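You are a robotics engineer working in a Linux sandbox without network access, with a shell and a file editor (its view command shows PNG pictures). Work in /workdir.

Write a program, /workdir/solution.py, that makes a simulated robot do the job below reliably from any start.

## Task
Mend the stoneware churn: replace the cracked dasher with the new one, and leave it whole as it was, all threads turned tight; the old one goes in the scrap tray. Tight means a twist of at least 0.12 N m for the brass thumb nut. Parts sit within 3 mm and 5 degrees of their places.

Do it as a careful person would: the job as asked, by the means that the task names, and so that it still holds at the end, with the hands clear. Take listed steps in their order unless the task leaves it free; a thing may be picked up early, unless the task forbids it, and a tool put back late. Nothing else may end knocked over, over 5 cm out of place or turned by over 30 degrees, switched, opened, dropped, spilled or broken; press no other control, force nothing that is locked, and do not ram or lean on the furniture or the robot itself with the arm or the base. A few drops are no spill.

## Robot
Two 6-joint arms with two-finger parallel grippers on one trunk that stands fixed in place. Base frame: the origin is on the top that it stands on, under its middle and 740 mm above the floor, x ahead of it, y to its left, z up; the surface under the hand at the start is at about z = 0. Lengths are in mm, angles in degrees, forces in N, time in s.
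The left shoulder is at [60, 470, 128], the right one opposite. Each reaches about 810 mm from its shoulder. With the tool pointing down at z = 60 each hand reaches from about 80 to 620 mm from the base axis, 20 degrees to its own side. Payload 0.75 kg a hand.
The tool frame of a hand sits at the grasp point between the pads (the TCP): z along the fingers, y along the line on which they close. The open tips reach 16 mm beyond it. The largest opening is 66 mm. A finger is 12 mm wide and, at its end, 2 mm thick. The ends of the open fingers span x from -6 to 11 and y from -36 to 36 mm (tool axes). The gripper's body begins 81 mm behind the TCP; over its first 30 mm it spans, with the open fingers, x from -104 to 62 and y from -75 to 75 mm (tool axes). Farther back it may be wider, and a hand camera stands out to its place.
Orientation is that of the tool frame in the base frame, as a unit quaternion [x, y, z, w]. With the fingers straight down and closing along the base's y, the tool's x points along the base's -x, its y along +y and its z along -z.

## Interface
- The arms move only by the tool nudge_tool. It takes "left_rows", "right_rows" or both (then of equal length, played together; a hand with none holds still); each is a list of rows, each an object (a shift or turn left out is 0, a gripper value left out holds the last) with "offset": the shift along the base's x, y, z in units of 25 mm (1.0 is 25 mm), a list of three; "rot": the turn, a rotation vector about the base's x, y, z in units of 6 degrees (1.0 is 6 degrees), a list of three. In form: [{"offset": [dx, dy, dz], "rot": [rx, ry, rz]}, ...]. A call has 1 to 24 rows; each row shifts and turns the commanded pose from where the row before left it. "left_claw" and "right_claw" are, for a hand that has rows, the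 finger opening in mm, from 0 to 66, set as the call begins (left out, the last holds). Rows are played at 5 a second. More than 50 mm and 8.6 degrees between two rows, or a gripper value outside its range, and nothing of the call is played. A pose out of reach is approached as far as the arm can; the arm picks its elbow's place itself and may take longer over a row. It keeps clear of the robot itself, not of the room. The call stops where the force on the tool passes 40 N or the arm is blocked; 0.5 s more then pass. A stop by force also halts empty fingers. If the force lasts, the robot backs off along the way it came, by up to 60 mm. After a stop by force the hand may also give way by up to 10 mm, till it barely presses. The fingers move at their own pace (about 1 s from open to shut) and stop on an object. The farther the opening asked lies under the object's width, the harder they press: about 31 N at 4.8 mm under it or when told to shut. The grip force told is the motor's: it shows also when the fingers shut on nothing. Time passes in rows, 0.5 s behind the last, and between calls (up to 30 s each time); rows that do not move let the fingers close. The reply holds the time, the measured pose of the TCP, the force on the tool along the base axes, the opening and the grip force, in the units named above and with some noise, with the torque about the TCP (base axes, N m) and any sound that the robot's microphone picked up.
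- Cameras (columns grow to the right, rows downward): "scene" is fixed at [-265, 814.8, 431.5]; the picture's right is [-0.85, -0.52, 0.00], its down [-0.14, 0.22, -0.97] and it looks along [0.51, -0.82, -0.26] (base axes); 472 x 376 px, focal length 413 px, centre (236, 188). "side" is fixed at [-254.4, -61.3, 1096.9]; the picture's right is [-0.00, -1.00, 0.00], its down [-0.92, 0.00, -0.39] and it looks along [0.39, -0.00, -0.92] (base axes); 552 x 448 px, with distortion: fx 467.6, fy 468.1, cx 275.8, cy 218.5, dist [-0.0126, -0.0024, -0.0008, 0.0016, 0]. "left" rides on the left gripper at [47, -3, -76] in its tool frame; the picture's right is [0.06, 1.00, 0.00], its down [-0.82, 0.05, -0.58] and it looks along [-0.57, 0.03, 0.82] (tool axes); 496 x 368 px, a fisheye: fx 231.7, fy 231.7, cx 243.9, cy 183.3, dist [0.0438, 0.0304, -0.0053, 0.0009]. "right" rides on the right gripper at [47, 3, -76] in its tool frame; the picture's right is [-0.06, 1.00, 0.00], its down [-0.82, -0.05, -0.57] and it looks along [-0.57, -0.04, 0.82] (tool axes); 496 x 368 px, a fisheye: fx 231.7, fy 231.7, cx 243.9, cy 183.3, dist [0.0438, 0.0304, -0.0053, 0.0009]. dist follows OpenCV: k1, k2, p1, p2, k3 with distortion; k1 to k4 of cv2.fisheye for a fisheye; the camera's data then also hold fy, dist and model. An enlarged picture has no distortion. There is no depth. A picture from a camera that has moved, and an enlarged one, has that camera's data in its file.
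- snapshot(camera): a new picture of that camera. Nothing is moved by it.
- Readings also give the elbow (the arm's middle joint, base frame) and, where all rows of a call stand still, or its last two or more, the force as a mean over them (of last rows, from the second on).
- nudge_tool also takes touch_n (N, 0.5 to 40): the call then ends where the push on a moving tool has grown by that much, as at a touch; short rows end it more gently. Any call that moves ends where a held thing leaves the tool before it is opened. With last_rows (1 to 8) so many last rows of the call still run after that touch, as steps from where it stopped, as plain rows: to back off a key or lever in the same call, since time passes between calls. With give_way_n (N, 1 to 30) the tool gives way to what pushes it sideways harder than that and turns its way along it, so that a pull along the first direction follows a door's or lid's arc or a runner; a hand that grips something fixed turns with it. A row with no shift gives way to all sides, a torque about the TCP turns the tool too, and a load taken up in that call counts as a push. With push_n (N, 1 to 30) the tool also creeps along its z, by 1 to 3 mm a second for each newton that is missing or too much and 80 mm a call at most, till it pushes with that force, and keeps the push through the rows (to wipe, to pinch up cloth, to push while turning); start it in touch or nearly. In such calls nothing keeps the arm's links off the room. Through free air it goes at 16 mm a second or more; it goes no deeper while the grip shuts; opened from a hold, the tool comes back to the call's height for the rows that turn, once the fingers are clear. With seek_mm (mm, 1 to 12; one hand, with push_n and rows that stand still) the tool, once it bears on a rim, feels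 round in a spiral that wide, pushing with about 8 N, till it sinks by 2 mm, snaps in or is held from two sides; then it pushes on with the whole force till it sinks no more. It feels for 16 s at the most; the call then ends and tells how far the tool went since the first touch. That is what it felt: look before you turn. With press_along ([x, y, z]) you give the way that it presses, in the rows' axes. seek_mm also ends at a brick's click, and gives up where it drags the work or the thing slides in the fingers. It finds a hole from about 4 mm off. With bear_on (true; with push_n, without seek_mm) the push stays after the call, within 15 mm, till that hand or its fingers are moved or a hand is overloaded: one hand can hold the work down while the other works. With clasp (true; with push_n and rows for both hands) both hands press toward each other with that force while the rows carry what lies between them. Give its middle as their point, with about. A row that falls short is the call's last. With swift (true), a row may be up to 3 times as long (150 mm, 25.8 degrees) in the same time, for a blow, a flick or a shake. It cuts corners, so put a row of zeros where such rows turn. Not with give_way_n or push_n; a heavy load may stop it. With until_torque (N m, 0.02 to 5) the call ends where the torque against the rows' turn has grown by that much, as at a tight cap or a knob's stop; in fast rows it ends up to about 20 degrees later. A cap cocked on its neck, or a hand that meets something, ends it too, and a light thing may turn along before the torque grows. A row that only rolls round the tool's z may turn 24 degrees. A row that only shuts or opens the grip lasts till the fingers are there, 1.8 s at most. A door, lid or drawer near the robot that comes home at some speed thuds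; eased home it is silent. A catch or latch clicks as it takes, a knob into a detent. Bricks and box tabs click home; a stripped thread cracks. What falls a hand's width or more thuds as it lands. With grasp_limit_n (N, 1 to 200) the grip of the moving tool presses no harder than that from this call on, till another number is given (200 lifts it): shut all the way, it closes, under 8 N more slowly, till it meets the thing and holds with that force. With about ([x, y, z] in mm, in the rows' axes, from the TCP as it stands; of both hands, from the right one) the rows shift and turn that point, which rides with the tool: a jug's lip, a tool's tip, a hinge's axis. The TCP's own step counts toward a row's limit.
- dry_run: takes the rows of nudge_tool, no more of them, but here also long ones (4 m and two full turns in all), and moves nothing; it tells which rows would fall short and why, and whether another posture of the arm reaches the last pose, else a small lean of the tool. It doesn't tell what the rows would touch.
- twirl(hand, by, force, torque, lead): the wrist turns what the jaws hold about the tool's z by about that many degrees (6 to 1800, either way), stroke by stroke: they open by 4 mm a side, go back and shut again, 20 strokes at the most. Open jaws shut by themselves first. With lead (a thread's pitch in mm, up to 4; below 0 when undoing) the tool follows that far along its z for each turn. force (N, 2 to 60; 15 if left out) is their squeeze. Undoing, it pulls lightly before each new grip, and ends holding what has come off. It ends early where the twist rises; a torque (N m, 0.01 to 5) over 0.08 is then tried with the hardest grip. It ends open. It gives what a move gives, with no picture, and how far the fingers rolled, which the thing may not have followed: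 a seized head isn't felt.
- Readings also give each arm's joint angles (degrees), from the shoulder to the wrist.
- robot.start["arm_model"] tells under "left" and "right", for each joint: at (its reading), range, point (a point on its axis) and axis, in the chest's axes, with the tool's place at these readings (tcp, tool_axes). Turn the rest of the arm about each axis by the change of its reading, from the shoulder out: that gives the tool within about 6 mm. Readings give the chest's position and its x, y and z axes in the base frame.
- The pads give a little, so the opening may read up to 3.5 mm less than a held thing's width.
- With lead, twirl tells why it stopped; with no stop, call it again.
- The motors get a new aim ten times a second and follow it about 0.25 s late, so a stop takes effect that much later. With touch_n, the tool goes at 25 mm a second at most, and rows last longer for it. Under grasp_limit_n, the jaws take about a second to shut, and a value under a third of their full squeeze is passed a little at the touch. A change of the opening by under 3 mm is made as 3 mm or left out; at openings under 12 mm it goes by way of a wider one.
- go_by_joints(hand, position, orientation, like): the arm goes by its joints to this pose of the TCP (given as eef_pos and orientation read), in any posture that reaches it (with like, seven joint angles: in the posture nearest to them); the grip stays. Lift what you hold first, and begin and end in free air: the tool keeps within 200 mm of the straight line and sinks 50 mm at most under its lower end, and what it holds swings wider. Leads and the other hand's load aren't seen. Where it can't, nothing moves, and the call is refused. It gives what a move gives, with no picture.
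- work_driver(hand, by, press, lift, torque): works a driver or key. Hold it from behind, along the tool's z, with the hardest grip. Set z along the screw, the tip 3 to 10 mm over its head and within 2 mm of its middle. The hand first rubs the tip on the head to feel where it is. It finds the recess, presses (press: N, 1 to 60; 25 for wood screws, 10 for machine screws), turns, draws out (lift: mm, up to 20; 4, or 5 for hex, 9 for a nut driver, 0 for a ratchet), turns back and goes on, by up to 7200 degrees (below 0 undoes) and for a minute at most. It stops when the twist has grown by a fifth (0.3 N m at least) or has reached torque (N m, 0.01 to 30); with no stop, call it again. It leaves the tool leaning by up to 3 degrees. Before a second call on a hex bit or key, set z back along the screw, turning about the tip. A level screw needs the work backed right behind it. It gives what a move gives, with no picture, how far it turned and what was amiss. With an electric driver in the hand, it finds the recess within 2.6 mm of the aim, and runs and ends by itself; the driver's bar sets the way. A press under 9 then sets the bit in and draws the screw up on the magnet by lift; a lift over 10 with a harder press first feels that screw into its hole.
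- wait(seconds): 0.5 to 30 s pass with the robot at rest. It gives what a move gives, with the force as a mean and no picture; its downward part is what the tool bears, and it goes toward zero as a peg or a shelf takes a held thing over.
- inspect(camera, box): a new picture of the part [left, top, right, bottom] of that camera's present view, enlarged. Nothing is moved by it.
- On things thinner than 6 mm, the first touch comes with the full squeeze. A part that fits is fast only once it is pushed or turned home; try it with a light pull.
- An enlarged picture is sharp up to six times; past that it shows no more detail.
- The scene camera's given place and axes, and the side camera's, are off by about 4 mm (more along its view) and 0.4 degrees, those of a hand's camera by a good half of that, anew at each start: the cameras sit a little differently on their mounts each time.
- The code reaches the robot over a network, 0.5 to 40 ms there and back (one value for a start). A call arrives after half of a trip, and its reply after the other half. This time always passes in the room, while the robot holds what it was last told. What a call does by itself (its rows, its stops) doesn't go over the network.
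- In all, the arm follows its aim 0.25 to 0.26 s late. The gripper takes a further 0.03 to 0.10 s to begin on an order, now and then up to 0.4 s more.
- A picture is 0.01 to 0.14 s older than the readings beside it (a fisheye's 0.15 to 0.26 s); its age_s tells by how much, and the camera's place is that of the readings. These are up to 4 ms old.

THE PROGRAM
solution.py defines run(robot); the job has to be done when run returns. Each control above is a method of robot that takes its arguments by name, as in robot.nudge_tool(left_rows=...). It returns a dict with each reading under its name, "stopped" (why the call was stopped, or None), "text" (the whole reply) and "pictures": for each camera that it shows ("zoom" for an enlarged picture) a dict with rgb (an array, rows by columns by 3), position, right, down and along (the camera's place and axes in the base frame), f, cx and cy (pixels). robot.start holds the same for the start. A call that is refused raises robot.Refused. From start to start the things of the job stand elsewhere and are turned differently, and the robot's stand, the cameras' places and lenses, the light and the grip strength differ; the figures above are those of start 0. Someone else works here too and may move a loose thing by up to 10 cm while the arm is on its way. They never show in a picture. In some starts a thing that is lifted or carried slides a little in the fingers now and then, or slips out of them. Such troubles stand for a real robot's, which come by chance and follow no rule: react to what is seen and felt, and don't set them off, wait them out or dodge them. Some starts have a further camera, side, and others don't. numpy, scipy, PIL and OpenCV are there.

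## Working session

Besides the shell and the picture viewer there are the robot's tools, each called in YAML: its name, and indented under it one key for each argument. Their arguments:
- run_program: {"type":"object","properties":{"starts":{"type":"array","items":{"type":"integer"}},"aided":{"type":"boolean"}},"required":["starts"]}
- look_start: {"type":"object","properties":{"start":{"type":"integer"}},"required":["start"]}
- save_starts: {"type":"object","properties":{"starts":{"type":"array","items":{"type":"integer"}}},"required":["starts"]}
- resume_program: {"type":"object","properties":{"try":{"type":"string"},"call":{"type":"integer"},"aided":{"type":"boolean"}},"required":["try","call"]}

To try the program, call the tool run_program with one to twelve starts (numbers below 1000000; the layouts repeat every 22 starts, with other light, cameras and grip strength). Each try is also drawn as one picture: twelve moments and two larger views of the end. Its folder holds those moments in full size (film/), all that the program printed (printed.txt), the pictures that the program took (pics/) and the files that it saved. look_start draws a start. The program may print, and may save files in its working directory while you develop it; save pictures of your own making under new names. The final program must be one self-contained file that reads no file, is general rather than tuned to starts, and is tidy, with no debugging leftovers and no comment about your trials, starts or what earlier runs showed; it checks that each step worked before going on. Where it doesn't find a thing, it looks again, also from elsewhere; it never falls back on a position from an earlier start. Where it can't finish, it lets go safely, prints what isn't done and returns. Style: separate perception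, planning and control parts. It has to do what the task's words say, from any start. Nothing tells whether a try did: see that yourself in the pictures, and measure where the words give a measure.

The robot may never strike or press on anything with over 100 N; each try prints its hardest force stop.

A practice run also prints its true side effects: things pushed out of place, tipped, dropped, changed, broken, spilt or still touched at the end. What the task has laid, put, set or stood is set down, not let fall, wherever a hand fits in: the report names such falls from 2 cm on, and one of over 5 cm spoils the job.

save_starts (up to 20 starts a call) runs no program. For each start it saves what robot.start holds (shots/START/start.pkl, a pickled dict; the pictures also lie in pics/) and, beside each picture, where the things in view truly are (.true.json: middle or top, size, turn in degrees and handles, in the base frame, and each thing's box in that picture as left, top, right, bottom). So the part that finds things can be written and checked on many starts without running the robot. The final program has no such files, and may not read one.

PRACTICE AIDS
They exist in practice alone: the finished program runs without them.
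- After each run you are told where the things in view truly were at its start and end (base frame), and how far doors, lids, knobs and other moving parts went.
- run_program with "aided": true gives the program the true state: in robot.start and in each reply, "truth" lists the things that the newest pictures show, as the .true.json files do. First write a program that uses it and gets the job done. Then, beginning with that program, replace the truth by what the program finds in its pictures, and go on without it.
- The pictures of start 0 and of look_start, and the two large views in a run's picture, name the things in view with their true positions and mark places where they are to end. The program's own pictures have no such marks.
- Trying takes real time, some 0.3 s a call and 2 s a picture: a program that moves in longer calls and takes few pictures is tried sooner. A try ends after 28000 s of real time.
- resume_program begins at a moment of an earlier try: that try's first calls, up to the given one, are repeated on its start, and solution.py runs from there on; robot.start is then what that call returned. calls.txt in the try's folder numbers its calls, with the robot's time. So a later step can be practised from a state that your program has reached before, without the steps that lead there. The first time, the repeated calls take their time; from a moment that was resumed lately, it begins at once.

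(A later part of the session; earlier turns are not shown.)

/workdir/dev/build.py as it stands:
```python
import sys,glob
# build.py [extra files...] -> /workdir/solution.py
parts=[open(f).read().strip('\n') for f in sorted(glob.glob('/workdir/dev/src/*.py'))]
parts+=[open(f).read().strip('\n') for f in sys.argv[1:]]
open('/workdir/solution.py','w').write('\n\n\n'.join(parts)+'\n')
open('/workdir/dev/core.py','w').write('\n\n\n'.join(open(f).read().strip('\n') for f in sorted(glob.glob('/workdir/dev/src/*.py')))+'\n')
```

```bash
cd /workdir/dev && cat src/60_control.py
```

```text
# ============================================================================
# Control: one arm
# ============================================================================

def rounded(T):
    """The robot keeps its orders to a tenth of a millimetre."""
    return frame(T[:3, 3].round(1), T[:3, :3])


class Arm:
    """One arm, moved in true poses. Its joints are soft and stick, so the orders have to lead the readings."""
    MOST_LEAD = np.array([np.inf, np.inf, np.inf, 0.9, 0.9, np.inf])   # so that the wrist gives way sideways

    def __init__(self, robot, scene, planner, hand):
        self.robot, self.scene, self.planner, self.hand = robot, scene, planner, hand
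        self.world, self.link = scene.world, scene.world.links[hand]
        self.note(robot.start)
        self.order, self.order_known, self.shut = self.reading, False, False
        self.width = 0.0   # of what the fingers were last shut on
        self.lens = View(robot.start["pictures"][hand])
        fit = self.lens.fit(fingers(self.opening), inv(self.lens.pose) @ self.reading, covariance([3] * 3, [0.25] * 3))
        self.world.enter_arm(hand, inv(fit.pose))

    def note(self, reply):
        self.reply, self.opening = reply, reply[self.hand + "_opening"]
        self.force, self.torque = reply[self.hand + "_force"], reply[self.hand + "_wrist_torque"]
        axes = Rotation.from_quat(reply[self.hand + "_orientation"]).as_matrix()
        self.reading = self.scene.readings[self.hand] = frame(reply[self.hand + "_eef_pos"], axes)

    @property
    def pose(self):
        return self.world.tool(self.hand, self.reading)

    @property
    def at_ease(self):
        """The order that leaves every joint where it is, in the middle of its slack."""
        return self.link.bent(self.reading, self.link.slack(self.reading)[0])

    def play(self, orders, claw=None, **options):
        """Go through some orders, one for each row. Tells whether they ran to their end."""
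        if claw is not None:
            options[self.hand + "_claw"], self.shut = float(claw), claw == 0
        for start in range(0, len(orders), 24):
            path = [rounded(T) for T in [self.order] + orders[start:start + 24]]
            rows = [{"offset": ((B[:3, 3] - A[:3, 3]) / 25).tolist(), "rot": (turn_of(B[:3, :3] @ A[:3, :3].T) / 6).tolist()}
                    for A, B in pairs(path)]
            self.note(self.robot.nudge_tool(**{self.hand + "_rows": rows}, **options))
            if self.reply["stopped"] or "out of reach" in self.reply["text"]:
                self.order, self.order_known = self.reading, False
                return False
            self.order = path[-1]
        return True

    def reset_order(self):
        """Rows only shift the order; at the start and after a stop it has to be set outright."""
        if self.order_known:
            return
        order = rounded(self.at_ease)
        try:
            self.note(self.robot.go_by_joints(
                hand=self.hand, position=order[:3, 3].tolist(), like=list(self.reply[self.hand + "_joint angles"]),
                orientation=Rotation.from_matrix(order[:3, :3]).as_quat().tolist()))
        except self.robot.Refused:
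            return
        self.order, self.order_known = order, True

    @property
    def holds(self):
        return self.shut and -4.5 < self.opening - self.width < 3

    def relax(self, claw=None):
        """Stay in place without pressing on anything, while the fingers go to an opening."""
        orders = line(self.order, self.at_ease)
        self.play(orders + orders[-1:] * (claw is not None), claw)

    def grip(self, hold, light=False):
        orders, self.width = line(self.order, self.at_ease), hold.width
        self.play(orders + orders[-1:] * 4, 0, grasp_limit_n=12 if light else 200)

    def pause(self):
        self.play([self.order])

    def roll(self, angle, rise=0.0, step=22.0, before=0, after=0, **options):
        """Turn the last joint alone, between some still rows; seen from above, a positive angle is anticlockwise."""
        shares = [0] * before + list(np.linspace(0, 1, int(abs(angle) / step) + 2)[1:]) + [1] * after
        return self.play([raised(self.order, rise * share) @ upright(yaw=-angle * share) for share in shares], **options)

    def follow(self, poses, free=False, before=0, after=0, **options):
        """Go through some poses. Unless the way is free, the lead that the orders have built up is kept."""
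        link, orders = self.link, [self.order]
        lead = wrap(link.angles(self.order) - link.angles(self.reading))
        for A, B in pairs([self.reading] + [self.world.reading_at(self.hand, T) for T in poses]):
            change, (middle, width) = wrap(link.angles(B) - link.angles(A)), link.slack(B)
            way = np.sign(change) * (np.abs(change) > 0.2 * width)
            most = width if free else self.MOST_LEAD
            spare = np.clip(lead - middle, -most, most)
            lead = middle + spare + way * np.maximum(0.7 * width - way * spare, 0)
            orders += line(orders[-1], link.bent(B, lead), 48, 8.4)
        return self.play(orders[:1] * before + orders[1:] + orders[-1:] * after, **options)

    def move(self, goal, **options):
        return self.follow(line(self.pose, goal), **options)

    def travel(self, goal, claw=None):
        """Go to a pose by a clear route. Only an empty hand changes its opening."""
        claw = None if self.scene.held(self.hand) else claw
        self.reset_order()
        poses = self.planner.route(self.hand, self.pose, goal, max(self.opening, claw or 0))
        if not self.follow(poses, free=True, after=2, claw=claw):
            raise Trouble("the hand was stopped on its way")

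    def sight(self, name=None):
        """A new picture; with a name, an enlarged one of that thing."""
        sight = Sight(self.hand, self.reading, self.opening, self.lens)
        points = self.scene.showing(sight, name)[0] if name else []
        if len(points):
            pixels = self.lens.pixels(points)
            low, high = np.clip([pixels.min(0) - 16, pixels.max(0) + 16], 0, self.lens.size)
            if (high - low).max() < 240:
                reply = self.robot.inspect(camera=self.hand, box=np.r_[low, high].tolist())
                return sight._replace(view=View(reply["pictures"]["zoom"]))
        return sight._replace(view=View(self.robot.snapshot(camera=self.hand)["pictures"][self.hand]))


class Stroke:
    """A straight move in small steps that holds a point of the tool on its line and notices when it is held up."""

    def __init__(self, arm, way, point=(0, 0, 0)):
        self.arm, self.way, self.point = arm, way, point
        self.lag = 0.0   # how far the orders have run ahead of the tool
        self.shift = np.zeros(3)   # of the line, as found by touch
        self.friction = 9.0 if way[2] > 0 else 5.5   # the most force against the way that is read in free air

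    @property
    def place(self):
        return apply(self.arm.pose, self.point)

    @property
    def push(self):
        return -self.way @ self.arm.force - self.friction

    def sideways(self, vector):
        return vector - (vector @ self.way) * self.way

    def gap(self, goal):
        return (apply(goal, self.point) - self.place) @ self.way

    def miss(self, goal):
        return self.sideways(apply(goal, self.point) + self.shift - self.place)

    def step(self, goal, length, lean=0.7):
        """Small corrections are left to the wrist, up to some lean, since the large joints stick."""
        start, shift = self.place, limited(self.miss(goal), 6)
        lever = start - self.arm.link.wrist(self.arm.pose)
        axes = turn(np.degrees(np.cross(lever, shift) / (lever @ lever))) @ self.arm.pose[:3, :3]
        axes = turn(limited(self.sideways(turn_of(axes @ goal[:3, :3].T)), lean)) @ goal[:3, :3]
        if not self.arm.move(frame(start + shift + length * self.way, axes) @ frame(-np.array(self.point))):
            raise Trouble("the hand was stopped")
        went = (self.place - start) @ self.way
        self.lag = max(0.0, self.lag + length - went) * (length > 0)
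        if went > max(2.0, 0.9 * length):
            self.lag, self.friction = 0.0, self.friction + np.clip(self.push, 0, 1)

    def line_up(self, goal, tolerance, depth=np.inf, lean=0.7):
        """Correct what is amiss sideways and, if it is more than some depth, along the way."""
        for _ in range(4):
            if abs(self.gap(goal)) > depth:
                self.step(goal, self.gap(goal), lean)
            elif norm(self.miss(goal)) > tolerance:
                self.step(goal, 0, lean)

    def run(self, goal, pace, press=4.5, tolerance=1.5, lag=20.0):
        """Go on to a goal, slowing down near it. Tells whether it was reached before the tool pressed on something."""
        while self.gap(goal) > tolerance:
            if self.push > press + 4 * (self.lag < 1) or self.lag > lag:
                return False
            self.step(goal, min(max(0.6 * self.gap(goal), min(self.gap(goal) - 0.5, 5), 2), pace))
        return True

    def touch_down(self, goal):
        """Go on slowly, a little past a goal, till the held part rests on something."""
        self.run(frame(5 * self.way) @ goal, 3, 3, lag=self.lag + 5.5)

    def feel_round(self, goal, twist):
        """Slide to and fro across the line, ever wider, touching down lightly. Tells whether the tool then sank on."""
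        self.arm.relax()
        level, middle, easing = self.gap(goal), self.shift - self.miss(goal), True
        for k in range(60):
            spread = 1 + k / 70
            self.shift = middle + (*ring(2.4 * spread, 1, 155 * k)[0], 0)
            self.step(goal @ upright(yaw=twist * spread * np.sin(2 * k)), -1.0 if easing else 0.9, lean=2)
            if self.gap(goal) < level - 1.3:
                self.lag, self.shift = 0.0, (middle + self.shift - self.miss(goal)) / 2
                return True
            easing = self.gap(goal) < level + 0.25 if easing else self.lag > 2.2
        return False

    def work_in(self, goal, pace, twist=0.0):
        """Go on to a goal, feeling round where the held part catches."""
        for _ in range(8):
            if self.run(goal, pace, lag=pace + 0.8):
                return True
            if not self.feel_round(goal, twist):
                break
        return False
```

```bash
cd /workdir/dev && cat src/70_job.py
```

```text
# ============================================================================
# Control: the job
# ============================================================================

class Job:
    STROKE = 300.0   # of the wrist on the nut
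    PITCH = 1.0      # of its thread
    THREAD = 6.0     # the height by which the nut rises till it is free
    TIGHT = 0.25     # N m; well over what is asked, since friction blurs the reading
    ASIDE = 0.3      # of the wrist's axis from what it turns
    PLAY = 6.0       # of the crank on the hexagon
    BELOW = {"lid": "new dasher", "crank": "new dasher", "nut": "crank"}   # the part that each is lined up with
    LAST_LEDGE = 123.0   # below this height of its foot, nothing is left for a part to catch on
    TRIES = 6        # of each step

    def __init__(self, robot):
        self.scene = Scene(World(robot.start))
        self.planner = Planner(self.scene)
        self.arms = {hand: Arm(robot, self.scene, self.planner, hand) for hand in HANDS}
        self.troubles = (Trouble, robot.Refused)
        self.active = None
        self.missing = {}    # things that have to be found again, and where they were
        self.home_yaw = {}   # of the parts on the churn, as they were
        self.undone = 0.0    # the height by which the strokes have raised the nut

    def use(self, hand):
        """Give one arm the table: the other goes aside."""
        if self.active not in (None, hand):
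            self.arms[self.active].travel(self.planner.station(self.active), claw=66)
        self.active = hand
        return self.arms.get(hand)

    def churn_arm(self):
        return self.use(self.planner.nearest_hand(self.scene.pose("churn")))

    # ---- looking ----

    def look_round(self):
        """Pictures of the whole table, from both hands."""
        sights = []
        for hand in sorted(HANDS, key=lambda hand: hand != self.active):
            for station in ((65, 400), (105, 220, -10), (55, 220, -10), ()):
                self.use(hand).travel(self.planner.station(hand, *station), claw=66)
                sights.append(self.arms[hand].sight())
        return sights

    def look_at(self, place):
        """Pictures of the table round a place."""
        arm, sights = self.use(self.planner.nearest_hand(place)), []
        for shift in (-90, 90):
            arm.travel(self.planner.overlook(arm.hand, place, shift), claw=66)
            sights.append(arm.sight())
        return sights

    def survey(self):
        """Find all things, and learn the errors of both arms on the churn."""
        scene = self.scene
        for hand, arm in self.arms.items():
            arm.travel(self.planner.station(hand), claw=66)
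        sights = self.look_round()
        scene.map_table(sights)
        for name in ("old dasher", "lid", "crank", "nut"):
            scene.ride(name, "churn", upright(z=KINDS[name].seat), loose=False)
        sights += self.search("churn", scene.propose(sights, "churn", 4))
        sights += self.search("churn", [scene.pose("churn")], next(hand for hand in HANDS if hand != self.active))
        scene.map_table(sights)
        for place in scene.propose(sights, "leaflet", 1):
            scene.stand("leaflet", place, 5)
        self.search("tray", scene.propose(sights, "tray", 3))
        self.search("new dasher", scene.propose(sights, "new dasher", 4))

    def search(self, name, places, hand=None):
        """Look for a thing from above at some likely places, and from beside them; the likeliest come first."""
        sights = []
        for k, side in sorted(product(range(len(places)), (0, 1, -1)), key=lambda view: view[0] + 0.9 * abs(view[1])):
            arm = self.use(hand or self.planner.nearest_hand(places[k]))
            shift = side * (190 if self.scene.held(arm.hand) else 90)
            arm.travel(self.planner.overlook(arm.hand, places[k], shift), claw=66)
            sights.append(arm.sight())
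            if (self.scene.find if hand else self.scene.spot)(sights[-1], name):
                self.missing.pop(name, None)
                return sights
        raise Trouble(f"the {name} isn't to be seen")

    def check(self, arm, name):
        """Look at a standing thing from where the hand is. If it was moved, the plan is void."""
        before, sight = self.scene.pose(name), arm.sight()
        if not self.scene.spot(sight, name):
            self.missing[name] = before
            raise Trouble(f"the {name} doesn't show where it was")
        if norm((self.scene.pose(name) - before)[:2, 3]) > 25:
            raise Trouble(f"the {name} has moved")
        return sight

    def face(self, arm, name, near, claw=None):
        """Go to a good view of a standing thing, near a pose."""
        arm.travel(self.planner.viewpoint(Sight(arm.hand, arm.reading, claw or arm.opening, arm.lens), name, near), claw)

    def regard(self, arm, name, near, claw=None):
        self.face(arm, name, near, claw)
        return self.check(arm, name)

    def gauge(self, arm, name, sight=None):
        """Measure how a part sits on the churn or in the hand."""
        if self.scene.carrier(name) == arm.hand:
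            self.feel(arm, name)
        if not self.scene.measure(sight or arm.sight(name), name):
            raise Trouble(f"the {name} doesn't show where it should")
        return self.scene.riding[name][1]

    @staticmethod
    def feel(arm, name):
        if not arm.holds:
            raise Trouble(f"the fingers don't hold the {name}")

    def over(self, arm, point, roll):
        return frame(point, hand_axes(self.planner.inward(arm.hand, frame(point)) + roll))

    def over_churn(self, arm, roll=0, height=215):
        return self.over(arm, apply(self.scene.pose("churn"), height * UP), roll)

    def find_crank(self):
        """The nut may take the crank along as it turns."""
        arm = self.churn_arm()
        self.gauge(arm, "crank", self.regard(arm, "churn", self.over_churn(arm), 50))

    def get_to_know_churn(self):
        """Close looks with the hand turned three ways tell the churn, its parts and the wrist apart."""
        arm = self.churn_arm()
        for roll, height in ((70, 215), (0, 205), (-70, 205)):
            arm.travel(self.over_churn(arm, roll, height), claw=50)
            sight = self.check(arm, "churn")
            for name in ("crank", "lid", "nut"):
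                self.home_yaw[name] = yaw_of(self.gauge(arm, name, sight))
        self.home_yaw["new dasher"] = self.home_yaw["crank"]
        self.scene.ride("old dasher", "churn", upright(z=KINDS["old dasher"].seat, yaw=self.home_yaw["crank"]), loose=False)

    # ---- taking and leaving ----

    def take_hold(self, arm, name, grasp):
        """Close the fingers on a part, with the hand turned as in a planned grasp."""
        scene, kind, hold = self.scene, KINDS[name], self.scene.hold(name)
        seated, planned = scene.carrier(name) == "churn", scene.pose(name)

        def goal():
            T = scene.pose(name)
            turned = upright(yaw=yaw_of(T @ inv(planned)) if name in ("crank", *scene.fallen) else 0)
            return frame(apply(T, hold.point)) @ turned @ frame(-apply(planned, hold.point)) @ grasp

        stroke = Stroke(arm, grasp[:3, 2])
        if seated:
            self.regard(arm, "churn", backed(grasp, 55), kind.opening)
            if norm(log6(inv(arm.pose) @ backed(goal(), 55))) > 20:
                arm.travel(backed(goal(), 55))
                scene.observe(arm.sight(), "churn")
            if not kind.top:
                self.gauge(arm, name)
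        else:
            arm.travel(backed(goal(), 70), kind.opening)
            self.check(arm, name)
            stroke.run(goal(), 25, tolerance=32)
            arm.pause()
            self.check(arm, name)
        if not stroke.run(goal(), 25) and stroke.gap(goal()) > 3:
            raise Trouble(f"the fingers didn't get down round the {name}")
        stroke.line_up(goal(), 1.0 if name == "nut" else 1.6, 2.5 if name == "nut" else 3.5)
        arm.grip(hold)
        self.feel(arm, name)

    def lift(self, arm, name):
        """Raise the part that the fingers have closed on, until it is free."""
        scene, start = self.scene, arm.pose
        height = ROD_TOP + 14 - scene.riding[name][1][2, 3] if name in scene.riding else 45
        stroke = Stroke(arm, UP)
        if not stroke.run(raised(start, height), 4, 7, height - 5):
            raise Trouble(f"the {name} doesn't come off")
        scene.ride(name, arm.hand, inv(start) @ scene.pose(name))
        if not stroke.run(raised(start, height + 20), 22, 10, 20):
            raise Trouble(f"the {name} catches on its way up")
        arm.pause()
        self.gauge(arm, name)

    def let_go(self, arm, name):
        arm.relax()
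        arm.move(backed(arm.pose, 60), before=3, after=2, claw=KINDS[name].opening)

    def placing(self, arm, name, place, support):
        options = self.planner.placings(arm.hand, name, self.scene.riding[name][1], place, support)
        if not options:
            raise Trouble(f"the hand can't bring the {name} to its place")
        return options[0][1]

    def set_down(self, arm, name, place, support):
        """Stand the held part on the table or in the tray."""
        scene = self.scene
        if support == "tray":
            self.regard(arm, "tray", raised(self.placing(arm, name, place, support), 130))
            place = raised(scene.pose("tray"), TRAY_FLOOR)
        goal = self.placing(arm, name, place, support)
        arm.travel(raised(goal, 50))
        landing = goal @ scene.riding[name][1]
        self.feel(arm, name)
        scene.measure(arm.sight(name), name)
        goal = landing @ inv(scene.riding[name][1])
        stroke = Stroke(arm, -UP)
        if not stroke.run(goal, 25, tolerance=9):
            raise Trouble(f"something is under the {name}")
        stroke.touch_down(goal)
        self.feel(arm, name)
        left_at = scene.pose(name)
        if support == ANYTHING:
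            scene.lie(name, left_at, 4)
        elif name in scene.inverted:
            kind = KINDS[name]
            on_side = upright(*apply(left_at, kind.middle)[:2], kind.hold.width / 2, bearing(left_at[:3, 2]))
            scene.lie(name, on_side @ frame(axes=turn((0, -90, 0))) @ frame(-kind.middle), 4)
        else:
            scene.stand(name, upright(*left_at[:2, 3], place[2, 3], yaw_of(left_at)), 2 + tilt_of(landing) / 5)
        self.let_go(arm, name)
        self.check(arm, name)

    def seat_pose(self, name):
        """Where a part belongs, lined up with what it goes over."""
        scene, kind = self.scene, KINDS[name]
        churn = scene.pose("churn")
        place = churn @ upright(z=kind.seat, yaw=self.home_yaw.get(name, 0))
        if name in self.BELOW:
            below = nearest_turn(scene.pose(self.BELOW[name]), place, 180)
            middle = apply(below, (KINDS["crank"].seat - KINDS[self.BELOW[name]].seat) * UP)
            place = upright(*middle[:2], place[2, 3], yaw_of(below if name == "crank" else place))
        return upright(*place[:3, 3], yaw_of(place))

    def rest(self, name):
        """How far above its seat a part is left."""
        return self.THREAD if name == "nut" else 0.0

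    def fit_on(self, arm, name):
        """Lower the held part over the rod until it is on its seat; the nut only until it sits on the thread."""
        scene, kind = self.scene, KINDS[name]
        entry, hover = kind.entry - kind.seat, ROD_TOP + 14 - kind.seat
        rest = self.rest(name)
        goal = self.placing(arm, name, self.seat_pose(name), "churn")
        turned = upright(yaw=yaw_of(inv(self.seat_pose(name)) @ goal @ scene.riding[name][1]))

        def aim():
            offset = scene.riding[name][1]
            return nearest_turn(self.seat_pose(name) @ turned, goal @ offset, kind.period) @ inv(offset)

        self.regard(arm, "churn", raised(goal, hover + 10))
        if name in self.BELOW:
            scene.measure(arm.sight(self.BELOW[name]), self.BELOW[name])
        arm.travel(raised(aim(), hover))
        self.gauge(arm, name)
        scene.observe(arm.sight(), "churn")
        goal = aim()
        stroke = Stroke(arm, -UP, scene.riding[name][1][:3, 3])
        stroke.run(raised(goal, entry + 4), 8)
        stroke.line_up(goal, 0.4 if name in ("crank", "nut") else 0.7)
        twist = 4 if name == "crank" else 0
        if (stroke.work_in(raised(goal, max(self.LAST_LEDGE - kind.seat, rest + 2)), 2, twist)
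                and stroke.work_in(raised(goal, max(rest + 2, 6)), 16, twist)):
            stroke.touch_down(raised(goal, rest))
        self.feel(arm, name)
        if stroke.gap(goal) > rest + 3:
            raise Trouble(f"the {name} didn't go down to its seat")
        left_at = inv(scene.pose("churn")) @ scene.pose(name)
        scene.ride(name, "churn", upright(*apply(inv(scene.pose("churn")), self.seat_pose(name)[:3, 3] + rest * UP), yaw_of(left_at)))
        scene.world.loosen("churn", [1.5, 1.5, 0, 0, 0, 1])
        self.let_go(arm, name)
        self.check(arm, "churn")
        self.gauge(arm, name)
        if scene.height(name) < rest - 3.5:
            print(f"The {name} slides down past its thread: it is upside down.")
            scene.fallen.add(name)
            scene.inverted.add(name)

    def target(self, name, where):
        if where == "churn":
            return self.seat_pose(name), where
        if where == "tray":
            return raised(self.scene.pose("tray"), TRAY_FLOOR), where
        return self.planner.parking(name, self.planner.nearest_hand(self.scene.pose("churn"))), None

    def arrived(self, name, where):
        scene = self.scene
        if name in scene.fallen:
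            return False
        if where == "churn":
            return scene.seated(name, self.rest(name))
        return name in scene.standing and (where == "table" or scene.in_tray(scene.pose(name)))

    def bring(self, name, where):
        """Bring a part to the churn, the tray or the table, if need be by way of a place between the hands."""
        for _ in range(8):
            if self.arrived(name, where):
                return
            hand, grasp, (place, support) = self.planner.next_leg(name, self.target(name, where))
            arm = self.use(hand)
            if grasp is not None:
                self.take_hold(arm, name, grasp)
                self.lift(arm, name)
            if support == "churn":
                self.fit_on(arm, name)
            else:
                self.set_down(arm, name, place, support)
        raise Trouble(f"the {name} didn't get to the {where}")

    # ---- turning ----

    def over_nut(self, arm, roll):
        nut = self.scene.pose("nut")
        return KINDS["nut"].hold.grasp(nut, hand_axes(self.planner.inward(arm.hand, nut) + roll), self.ASIDE)

    def turn_nut(self, arm, angle, **options):
        """Turn the held nut, following its thread. Tells whether the wrist went all the way."""
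        start = polar(arm.link, arm.reading)[3]
        ran = arm.roll(angle, rise=self.PITCH * angle / 360, **options)
        height = self.scene.height("nut") + self.PITCH * (polar(arm.link, arm.reading)[3] - start) / 360
        middle = self.scene.riding["nut"][1][:2, 3]
        self.scene.ride("nut", "churn", upright(*middle, KINDS["nut"].seat + np.clip(height, 0, self.THREAD)))
        if height < 1.5:
            self.scene.loose.add("crank")
        self.feel(arm, "nut")
        return ran

    def regrip_nut(self, arm, roll):
        """Let go of the nut, turn the wrist back, look, and take it again: lightly while it runs free."""
        arm.roll(roll - polar(arm.link, arm.reading)[3], before=2, after=1, claw=KINDS["nut"].opening)
        self.scene.world.loosen("churn", [0.7, 0.7, 0, 0, 0, 1])
        self.gauge(arm, "nut", self.check(arm, "churn"))
        Stroke(arm, -UP).line_up(self.over_nut(arm, roll), 1.0, 2.5, lean=1.2)
        arm.grip(KINDS["nut"].hold, light=self.scene.height("nut") > 1.2)
        self.feel(arm, "nut")

    def undo_nut(self):
        """Turn the nut till it has been seen near the end of its thread, and one stroke more; then lift it."""
        if not self.scene.seated("nut", self.THREAD):
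            return
        arm = self.churn_arm()
        self.take_hold(arm, "nut", self.over_nut(arm, -self.STROKE / 2))
        for _ in range(14):
            last = self.scene.height("nut") > self.THREAD - 1.2
            self.turn_nut(arm, self.STROKE)
            self.undone += self.PITCH * self.STROKE / 360
            if last and self.undone > self.THREAD + 0.5:
                arm.grip(KINDS["nut"].hold)
                self.lift(arm, "nut")
                return
            self.regrip_nut(arm, -self.STROKE / 2)
        raise Trouble("the nut doesn't come up its thread")

    def wind_up(self, arm):
        """Turn the nut on by degrees. Tells whether it then bears the full twist."""
        for _ in range(12):
            arm.pause()
            if arm.torque[2] > self.TIGHT:
                return True
            if polar(arm.link, arm.reading)[3] < -162:
                break
            arm.roll(-2.5)
        return False

    def tighten_nut(self):
        self.bring("nut", "churn")
        arm = self.churn_arm()
        self.take_hold(arm, "nut", self.over_nut(arm, self.STROKE / 2))
        for _ in range(16):
            ran = self.turn_nut(arm, -self.STROKE, step=22 if self.scene.height("nut") > 2.2 else 8, until_torque=0.12)
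            if not ran and self.wind_up(arm):
                break
            self.regrip_nut(arm, self.STROKE / 2)
        else:
            raise Trouble("the nut doesn't get tight")
        arm.play([arm.order] * 3, KINDS["nut"].opening)   # under the twist, so that nothing turns it back
        self.let_go(arm, "nut")
        self.check(arm, "churn")
        self.gauge(arm, "nut")
        if not self.scene.seated("nut"):
            raise Trouble("the nut is stuck above its seat")

    def turn_crank_home(self):
        """Turn the crank to where it pointed; going a little past leaves the dasher in line with it."""
        scene = self.scene
        self.bring("crank", "churn")
        for _ in range(5):
            yaw = yaw_of(scene.riding["crank"][1])
            off = wrap(self.home_yaw["crank"] - yaw)
            if abs(off) < 2.5:
                return
            arm = self.churn_arm()
            grasp, angle = self.planner.swing(arm.hand, off, self.PLAY)
            self.take_hold(arm, "crank", KINDS["crank"].hold.grasp(scene.pose("crank"), grasp[:3, :3], self.ASIDE))
            arm.roll(angle, step=8)
            arm.roll(-np.sign(angle) * self.PLAY)
            for name in ("crank", "new dasher"):
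                offset = scene.riding[name][1]
                scene.ride(name, "churn", upright(yaw=yaw + angle - np.sign(angle) * self.PLAY - yaw_of(offset)) @ offset)
            self.let_go(arm, "crank")
            self.check(arm, "churn")
            self.gauge(arm, "crank")
        raise Trouble("the crank doesn't point where it did")

    def look_over(self):
        """See that the crank still points the right way and that all parts are on their seats."""
        self.find_crank()
        self.turn_crank_home()
        for name in ("lid", "crank", "nut"):
            self.gauge(self.churn_arm(), name)
            if not self.scene.seated(name):
                raise Trouble(f"the {name} isn't on its seat")

    # ---- after trouble ----

    def attempt(self, step, part=None):
        """Do a step; after trouble draw back, find what is amiss, and take it up again. Tells whether it was done."""
        for count in range(self.TRIES):
            try:
                if count:
                    self.recover(part)
                step()
                return True
            except self.troubles as trouble:
                print(f"Setback: {trouble}.")
        return False

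    def recover(self, part):
        if self.active:
            self.withdraw(self.arms[self.active])
        for name in sorted({*self.missing, *filter(None, [part])}, key=list(KINDS).index):
            self.locate(name)

    def withdraw(self, arm):
        """Draw the hand back from its work. A part that it still holds is kept."""
        scene, name = self.scene, self.scene.held(arm.hand)
        arm.reset_order()
        if name and arm.holds:
            T = scene.pose(name)
            rise = (ROD_TOP + 20 if scene.over_churn(T) else 50) - T[2, 3]
            arm.relax()
            if not Stroke(arm, UP).work_in(raised(arm.pose, rise), 12):
                raise Trouble(f"the {name} is stuck")
            return
        if name:
            self.missing[name] = scene.pose(name)
            scene.forget(name)
        arm.relax(claw=min(arm.opening + 16, 66) if arm.shut else None)
        if arm.pose[2, 3] < 240:
            Stroke(arm, -arm.pose[:3, 2]).run(backed(arm.pose, 70), 25, 12, 10)

    def locate(self, name):
        """Find a thing afresh: in the hand, near where it was, or anywhere on the table."""
        scene = self.scene
        if scene.carrier(name) in HANDS:
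            if not scene.measure(self.arms[scene.carrier(name)].sight(name), name):
                self.bring(name, "table")
            return
        last = self.missing[name] if name in self.missing else self.missing.setdefault(name, scene.pose(name))
        if KINDS[name].seat:
            self.hunt(name, last)
            del self.missing[name]
            return
        try:
            self.search(name, [last])
        except Trouble:
            self.search(name, scene.propose(self.look_round(), name, 3))

    def hunt(self, name, last):
        """Find a part that may have fallen: back on the rod, or lying in any way."""
        scene, sights = self.scene, []
        if scene.over_churn(last):
            arm = self.churn_arm()
            for roll in (0, 70, -70):
                scene.ride(name, "churn", upright(z=KINDS[name].seat))
                self.face(arm, "churn", self.over_churn(arm, roll, 215 if name in ("nut", "crank") else 260), 66)
                sights.append(arm.sight())
                scene.spot(sights[-1], "churn")
                if scene.find_on_churn(sights[-1], name) and scene.measure(arm.sight(name), name):
                    return
        scene.forget(name)
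        for look in (lambda: sights + self.look_at(last), self.look_round):
            if any(self.make_out(name, place) for place in scene.traces(look(), name, 3)):
                return
        raise Trouble(f"the {name} isn't to be seen")

    def make_out(self, name, place):
        """Look closely, from three sides, for a part that may lie at a place. Tells whether it is there."""
        scene, kind, arm = self.scene, KINDS[name], self.use(self.planner.nearest_hand(place))
        scene.lie(name, place, 30)
        sights = []
        for roll in (80, -80, 0):
            self.face(arm, name, self.over(arm, apply(place, kind.middle) + (30 + 2 * kind.size) * UP, roll), 66)
            sights.append(arm.sight())
            scene.observe(sights[-1], "churn")
        return scene.find_fallen(sights, name)

    def finish(self):
        """Set down whatever is still held, and take the hands clear."""
        for hand, arm in self.arms.items():
            name = self.scene.held(hand)
            if hand == self.active and (name or arm.pose[2, 3] < 200):
                self.withdraw(arm)
            if name and arm.holds:
                self.bring(name, "table")
        self.use(None)


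def run(robot):
    job = Job(robot)

    def moving(name, where):
        return f"bring the {name} to the {where}", partial(job.bring, name, where), name

    steps = [
        ("find the things", job.survey, None),
        ("measure the churn", job.get_to_know_churn, None),
        ("undo the nut", job.undo_nut, "nut"),
        moving("nut", "table"),
        ("see where the crank points", job.find_crank, "crank"),
        moving("crank", "table"), moving("lid", "table"), moving("old dasher", "tray"),
        moving("new dasher", "churn"), moving("lid", "churn"),
        ("put the crank back as it was", job.turn_crank_home, "crank"),
        ("put the nut on and tighten it", job.tighten_nut, "nut"),
        ("look the churn over", job.look_over, None)]
    while steps and job.attempt(*steps[0][1:]):
        del steps[0]
    left = [text for text, _, _ in steps] + ["take the hands clear"] * (not job.attempt(job.finish))
    print(f"Not done: {'; '.join(left)}." if left else "The churn is mended.")
```

```bash
cd /workdir/dev && rm -rf src_v8 && cp -r src src_v8 && cp /workdir/solution.py /workdir/dev/plain_v8.py && python build.py dbg.py tape.py && grep -n "truth" /workdir/solution.py | head
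```

```text
2291:    for t in reply.get('truth') or []:
```

run_program:
  starts: [60,61,62,63,64,65,66,67,68,69,70,71]

```text
start 60: the program ran to its end; ended at 703 s after 500 calls; force stops 0; side effects: none; picture: runs/071_start60/film.png
truly, at the start (base frame, mm): stoneware churn middle [74.0, 211.0, 77.0], turned -73.0 degrees; new dasher middle [149.0, -47.0, 56.0], turned -150.0 degrees; wooden churn lid middle [74.0, 211.0, 114.0], turned -73.0 degrees; red churn crank middle [82.0, 186.0, 149.0], turned -73.0 degrees; brass thumb nut middle [74.0, 211.0, 148.0], turned -73.0 degrees; crock scrap top [225.0, -264.0, 4.0], turned -124.0 degrees; leaflet middle [402.0, 174.0, 133.0], turned -77.0 degrees; scrap tray middle [225.0, -264.0, 18.0], turned -124.0 degrees
truly, at the end (base frame, mm): stoneware churn middle [70.0, 215.0, 77.0], turned -76.0 degrees; new dasher middle [71.0, 216.0, 86.0], turned 106.0 degrees; wooden churn lid middle [71.0, 215.0, 114.0], turned 8.0 degrees; red churn crank middle [78.0, 190.0, 149.0], turned -75.0 degrees; brass thumb nut middle [70.0, 215.0, 148.0], turned 18.0 degrees; cracked dasher middle [227.0, -265.0, 60.0], turned -79.0 degrees; crock scrap top [225.0, -264.0, 4.0], turned -124.0 degrees; leaflet middle [402.0, 174.0, 133.0], turned -77.0 degrees; scrap tray middle [225.0, -264.0, 18.0], turned -124.0 degrees
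Setback: the hand was stopped.
The churn is mended.

start 61: the program ran to its end; ended at 690 s after 586 calls; force stops 0; side effects: none; picture: runs/071_start61/film.png
truly, at the start (base frame, mm): stoneware churn middle [106.0, -166.0, 77.0], turned 97.0 degrees; new dasher middle [135.0, 20.0, 56.0], turned -43.0 degrees; wooden churn lid middle [106.0, -166.0, 114.0], turned 97.0 degrees; red churn crank middle [102.0, -139.0, 149.0], turned 97.0 degrees; brass thumb nut middle [106.0, -166.0, 148.0], turned 97.0 degrees; crock scrap top [86.0, 235.0, 4.0], turned 89.0 degrees; scrap tray middle [86.0, 235.0, 18.0], turned 89.0 degrees
truly, at the end (base frame, mm): stoneware churn middle [108.0, -168.0, 77.0], turned 96.0 degrees; new dasher middle [107.0, -169.0, 86.0], turned -83.0 degrees; wooden churn lid middle [107.0, -169.0, 114.0], turned 98.0 degrees; red churn crank middle [105.0, -143.0, 149.0], turned 95.0 degrees; brass thumb nut middle [108.0, -168.0, 148.0], turned -164.0 degrees; cracked dasher middle [88.0, 223.0, 60.0], turned 44.0 degrees; crock scrap top [86.0, 235.0, 4.0], turned 89.0 degrees
The churn is mended.

start 62: the program ran to its end; ended at 598 s after 437 calls; force stops 0; side effects: none; picture: runs/071_start62/film.png
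truly, at the start (base frame, mm): stoneware churn middle [178.0, -57.0, 77.0], turned 120.0 degrees; new dasher middle [219.0, 287.0, 56.0], turned -21.0 degrees; wooden churn lid middle [178.0, -57.0, 114.0], turned 120.0 degrees; red churn crank middle [165.0, -34.0, 149.0], turned 120.0 degrees; brass thumb nut middle [178.0, -57.0, 148.0], turned 120.0 degrees; crock scrap top [45.0, 232.0, 4.0], turned 101.0 degrees; scrap tray middle [45.0, 232.0, 18.0], turned 101.0 degrees
truly, at the end (base frame, mm): stoneware churn middle [179.0, -59.0, 77.0], turned 119.0 degrees; new dasher middle [179.0, -59.0, 86.0], turned -61.0 degrees; wooden churn lid middle [180.0, -59.0, 114.0], turned 118.0 degrees; red churn crank middle [167.0, -36.0, 149.0], turned 117.0 degrees; brass thumb nut middle [179.0, -59.0, 148.0], turned 144.0 degrees; cracked dasher middle [42.0, 232.0, 60.0], turned 117.0 degrees; crock scrap top [45.0, 232.0, 4.0], turned 101.0 degrees
The churn is mended.

start 63: the program ran to its end; ended at 706 s after 583 calls; force stops 0; side effects: none; picture: runs/071_start63/film.png
truly, at the start (base frame, mm): stoneware churn middle [193.0, -173.0, 77.0], turned 55.0 degrees; new dasher middle [300.0, 119.0, 56.0], turned 27.0 degrees; wooden churn lid middle [193.0, -173.0, 114.0], turned 55.0 degrees; red churn crank middle [208.0, -151.0, 149.0], turned 55.0 degrees; brass thumb nut middle [193.0, -173.0, 148.0], turned 55.0 degrees; crock scrap top [96.0, 246.0, 4.0], turned 60.0 degrees
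truly, at the end (base frame, mm): stoneware churn middle [189.0, -175.0, 77.0], turned 58.0 degrees; new dasher middle [188.0, -175.0, 86.0], turned 58.0 degrees; wooden churn lid middle [189.0, -175.0, 114.0], turned 52.0 degrees; red churn crank middle [203.0, -153.0, 149.0], turned 57.0 degrees; brass thumb nut middle [189.0, -175.0, 148.0], turned 70.0 degrees; cracked dasher middle [95.0, 246.0, 60.0], turned 15.0 degrees; crock scrap top [96.0, 246.0, 4.0], turned 60.0 degrees; scrap tray middle [96.0, 246.0, 18.0], turned 60.0 degrees
Setback: the lid didn't go down to its seat.
The churn is mended.

start 64: the program ran to its end; ended at 639 s after 438 calls; force stops 0; side effects: none; picture: runs/071_start64/film.png
truly, at the start (base frame, mm): stoneware churn middle [177.0, 88.0, 77.0], turned -106.0 degrees; new dasher middle [148.0, -96.0, 56.0], turned 167.0 degrees; wooden churn lid middle [177.0, 88.0, 114.0], turned -106.0 degrees; red churn crank middle [170.0, 63.0, 149.0], turned -106.0 degrees; brass thumb nut middle [177.0, 88.0, 148.0], turned -106.0 degrees; crock scrap top [203.0, -277.0, 4.0], turned -95.0 degrees; leaflet middle [412.0, -11.0, 133.0], turned -91.0 degrees; scrap tray middle [203.0, -277.0, 18.0], turned -95.0 degrees
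truly, at the end (base frame, mm): stoneware churn middle [181.0, 93.0, 77.0], turned -103.0 degrees; new dasher middle [181.0, 93.0, 86.0], turned -104.0 degrees; wooden churn lid middle [180.0, 93.0, 114.0], turned 155.0 degrees; red churn crank middle [174.0, 67.0, 149.0], turned -105.0 degrees; brass thumb nut middle [181.0, 93.0, 148.0], turned -21.0 degrees; cracked dasher middle [196.0, -272.0, 60.0], turned -139.0 degrees; crock scrap top [203.0, -277.0, 4.0], turned -95.0 degrees; scrap tray middle [203.0, -277.0, 18.0], turned -95.0 degrees
Setback: the hand was stopped.
The churn is mended.

start 65: the program ran to its end; ended at 678 s after 541 calls; force stops 0; side effects: none; picture: runs/071_start65/film.png
truly, at the start (base frame, mm): stoneware churn middle [199.0, 78.0, 77.0], turned -69.0 degrees; new dasher middle [86.0, -183.0, 56.0], turned -74.0 degrees; wooden churn lid middle [199.0, 78.0, 114.0], turned -69.0 degrees; red churn crank middle [208.0, 54.0, 149.0], turned -69.0 degrees; brass thumb nut middle [199.0, 78.0, 148.0], turned -69.0 degrees; crock scrap top [283.0, -289.0, 4.0], turned -77.0 degrees; leaflet middle [453.0, 140.0, 133.0], turned -91.0 degrees; scrap tray middle [283.0, -289.0, 18.0], turned -77.0 degrees
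truly, at the end (base frame, mm): stoneware churn middle [190.0, 84.0, 77.0], turned -74.0 degrees; new dasher middle [190.0, 85.0, 86.0], turned -74.0 degrees; wooden churn lid middle [191.0, 84.0, 114.0], turned -62.0 degrees; red churn crank middle [197.0, 59.0, 149.0], turned -75.0 degrees; brass thumb nut middle [190.0, 84.0, 148.0], turned -62.0 degrees; cracked dasher middle [281.0, -291.0, 60.0], turned -118.0 degrees; crock scrap top [283.0, -289.0, 4.0], turned -77.0 degrees; scrap tray middle [283.0, -289.0, 18.0], turned -77.0 degrees; leaflet middle [453.0, 140.0, 133.0], turned -91.0 degrees
Setback: the lid didn't go down to its seat.
Setback: the lid didn't go down to its seat.
Setback: the lid didn't go down to its seat.
The churn is mended.

start 66: the program ran to its end; ended at 849 s after 461 calls; force stops 0; side effects: none; picture: runs/071_start66/film.png
truly, at the start (base frame, mm): stoneware churn middle [148.0, 242.0, 77.0], turned -92.0 degrees; new dasher middle [197.0, -1.0, 56.0], turned -63.0 degrees; wooden churn lid middle [148.0, 242.0, 114.0], turned -92.0 degrees; red churn crank middle [147.0, 216.0, 149.0], turned -92.0 degrees; brass thumb nut middle [148.0, 242.0, 148.0], turned -92.0 degrees; crock scrap top [103.0, -232.0, 4.0], turned -74.0 degrees; scrap tray middle [103.0, -232.0, 18.0], turned -74.0 degrees
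truly, at the end (base frame, mm): stoneware churn middle [150.0, 245.0, 77.0], turned -90.0 degrees; new dasher middle [150.0, 245.0, 86.0], turned -79.0 degrees; wooden churn lid middle [150.0, 244.0, 114.0], turned -87.0 degrees; red churn crank middle [421.0, 567.0, 13.0], turned -138.0 degrees; brass thumb nut middle [302.0, 273.0, 6.0], turned -7.0 degrees; cracked dasher middle [103.0, -229.0, 60.0], turned -118.0 degrees; crock scrap top [103.0, -231.0, 4.0], turned -74.0 degrees; scrap tray middle [103.0, -231.0, 18.0], turned -74.0 degrees
Setback: the new dasher doesn't show where it was.
Setback: the hand was stopped on its way.
Setback: the crank doesn't show where it was.
Setback: the crank doesn't show where it was.
Setback: the crank doesn't show where it was.
Setback: the crank doesn't show where it was.
Setback: the crank doesn't show where it was.
Not done: put the crank back as it was; put the nut on and tighten it; look the churn over.

start 67: the program ran to its end; ended at 665 s after 540 calls; force stops 0; side effects: none; picture: runs/071_start67/film.png
truly, at the start (base frame, mm): stoneware churn middle [214.0, 99.0, 77.0], turned -96.0 degrees; new dasher middle [37.0, -135.0, 56.0], turned 46.0 degrees; wooden churn lid middle [214.0, 99.0, 114.0], turned -96.0 degrees; red churn crank middle [211.0, 73.0, 149.0], turned -96.0 degrees; brass thumb nut middle [214.0, 99.0, 148.0], turned -96.0 degrees; crock scrap top [227.0, -171.0, 4.0], turned -85.0 degrees; scrap tray middle [227.0, -171.0, 18.0], turned -85.0 degrees; leaflet middle [534.0, 63.0, 133.0], turned -94.0 degrees
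truly, at the end (base frame, mm): stoneware churn middle [213.0, 101.0, 77.0], turned -96.0 degrees; new dasher middle [214.0, 100.0, 86.0], turned 144.0 degrees; wooden churn lid middle [214.0, 100.0, 114.0], turned -96.0 degrees; red churn crank middle [212.0, 74.0, 149.0], turned -96.0 degrees; brass thumb nut middle [213.0, 101.0, 148.0], turned -38.0 degrees; cracked dasher middle [230.0, -170.0, 60.0], turned -100.0 degrees; crock scrap top [227.0, -171.0, 4.0], turned -85.0 degrees; scrap tray middle [227.0, -171.0, 18.0], turned -85.0 degrees
The churn is mended.

start 68: the program ran to its end; ended at 591 s after 436 calls; force stops 0; side effects: none; picture: runs/071_start68/film.png
truly, at the start (base frame, mm): stoneware churn middle [184.0, 65.0, 77.0], turned -19.0 degrees; new dasher middle [31.0, -269.0, 56.0], turned -153.0 degrees; wooden churn lid middle [184.0, 65.0, 114.0], turned -19.0 degrees; red churn crank middle [209.0, 56.0, 149.0], turned -19.0 degrees; brass thumb nut middle [184.0, 65.0, 148.0], turned -19.0 degrees; crock scrap top [246.0, -313.0, 4.0], turned -87.0 degrees; leaflet middle [489.0, 125.0, 133.0], turned -78.0 degrees; scrap tray middle [246.0, -313.0, 18.0], turned -87.0 degrees
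truly, at the end (base frame, mm): stoneware churn middle [186.0, 69.0, 77.0], turned -18.0 degrees; new dasher middle [186.0, 69.0, 86.0], turned 163.0 degrees; wooden churn lid middle [187.0, 70.0, 114.0], turned -16.0 degrees; red churn crank middle [211.0, 61.0, 149.0], turned -19.0 degrees; brass thumb nut middle [186.0, 69.0, 148.0], turned 83.0 degrees; cracked dasher middle [247.0, -314.0, 60.0], turned -43.0 degrees; crock scrap top [246.0, -313.0, 4.0], turned -87.0 degrees; scrap tray middle [246.0, -313.0, 18.0], turned -87.0 degrees; leaflet middle [489.0, 125.0, 133.0], turned -78.0 degrees
The churn is mended.

start 69: the program ran to its end; ended at 727 s after 553 calls; force stops 0; side effects: none; picture: runs/071_start69/film.png
truly, at the start (base frame, mm): stoneware churn middle [216.0, 49.0, 77.0], turned -130.0 degrees; new dasher middle [81.0, -260.0, 56.0], turned 62.0 degrees; wooden churn lid middle [216.0, 49.0, 114.0], turned -130.0 degrees; red churn crank middle [199.0, 28.0, 149.0], turned -130.0 degrees; brass thumb nut middle [216.0, 49.0, 148.0], turned -130.0 degrees; crock scrap top [272.0, -216.0, 4.0], turned -77.0 degrees; scrap tray middle [272.0, -216.0, 18.0], turned -77.0 degrees; leaflet middle [495.0, 211.0, 133.0], turned -99.0 degrees
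truly, at the end (base frame, mm): stoneware churn middle [211.0, 52.0, 77.0], turned -132.0 degrees; new dasher middle [211.0, 52.0, 86.0], turned 52.0 degrees; wooden churn lid middle [212.0, 52.0, 114.0], turned -83.0 degrees; red churn crank middle [193.0, 33.0, 149.0], turned -131.0 degrees; brass thumb nut middle [211.0, 52.0, 148.0], turned 104.0 degrees; cracked dasher middle [271.0, -214.0, 60.0], turned -121.0 degrees; crock scrap top [272.0, -216.0, 4.0], turned -77.0 degrees; leaflet middle [495.0, 211.0, 133.0], turned -99.0 degrees; scrap tray middle [272.0, -216.0, 18.0], turned -77.0 degrees
Setback: the hand was stopped on its way.
Setback: the lid didn't go down to its seat.
Setback: the crank doesn't come off.
The churn is mended.

start 70: the program ran to its end; ended at 667 s after 499 calls; force stops 0; side effects: none; picture: runs/071_start70/film.png
truly, at the start (base frame, mm): stoneware churn middle [189.0, -11.0, 77.0], turned -119.0 degrees; new dasher middle [13.0, -255.0, 56.0], turned -14.0 degrees; wooden churn lid middle [189.0, -11.0, 114.0], turned -119.0 degrees; red churn crank middle [176.0, -34.0, 149.0], turned -119.0 degrees; brass thumb nut middle [189.0, -11.0, 148.0], turned -119.0 degrees; crock scrap top [295.0, -293.0, 4.0], turned -59.0 degrees; scrap tray middle [295.0, -293.0, 18.0], turned -59.0 degrees
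truly, at the end (base frame, mm): stoneware churn middle [181.0, -16.0, 77.0], turned -114.0 degrees; new dasher middle [182.0, -16.0, 86.0], turned -115.0 degrees; wooden churn lid middle [181.0, -15.0, 114.0], turned -116.0 degrees; red churn crank middle [170.0, -39.0, 149.0], turned -116.0 degrees; brass thumb nut middle [181.0, -16.0, 148.0], turned -47.0 degrees; cracked dasher middle [296.0, -294.0, 60.0], turned 166.0 degrees; crock scrap top [295.0, -293.0, 4.0], turned -59.0 degrees; scrap tray middle [295.0, -293.0, 18.0], turned -59.0 degrees
Setback: the fingers don't hold the crank.
The churn is mended.

start 71: the program ran to its end; ended at 622 s after 449 calls; force stops 0; side effects: none; picture: runs/071_start71/film.png
truly, at the start (base frame, mm): stoneware churn middle [258.0, 7.0, 77.0], turned -112.0 degrees; new dasher middle [59.0, -173.0, 56.0], turned 128.0 degrees; wooden churn lid middle [258.0, 7.0, 114.0], turned -112.0 degrees; red churn crank middle [249.0, -18.0, 149.0], turned -112.0 degrees; brass thumb nut middle [258.0, 7.0, 148.0], turned -112.0 degrees; crock scrap top [274.0, -250.0, 4.0], turned -108.0 degrees; leaflet middle [497.0, 127.0, 133.0], turned -90.0 degrees; scrap tray middle [274.0, -250.0, 18.0], turned -108.0 degrees
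truly, at the end (base frame, mm): stoneware churn middle [253.0, 14.0, 77.0], turned -113.0 degrees; new dasher middle [253.0, 14.0, 86.0], turned 68.0 degrees; wooden churn lid middle [253.0, 14.0, 114.0], turned -113.0 degrees; red churn crank middle [243.0, -10.0, 149.0], turned -113.0 degrees; brass thumb nut middle [253.0, 14.0, 148.0], turned 156.0 degrees; cracked dasher middle [275.0, -251.0, 60.0], turned -154.0 degrees; crock scrap top [274.0, -250.0, 4.0], turned -108.0 degrees; scrap tray middle [274.0, -250.0, 18.0], turned -108.0 degrees; leaflet middle [497.0, 127.0, 133.0], turned -90.0 degrees
The churn is mended.
```

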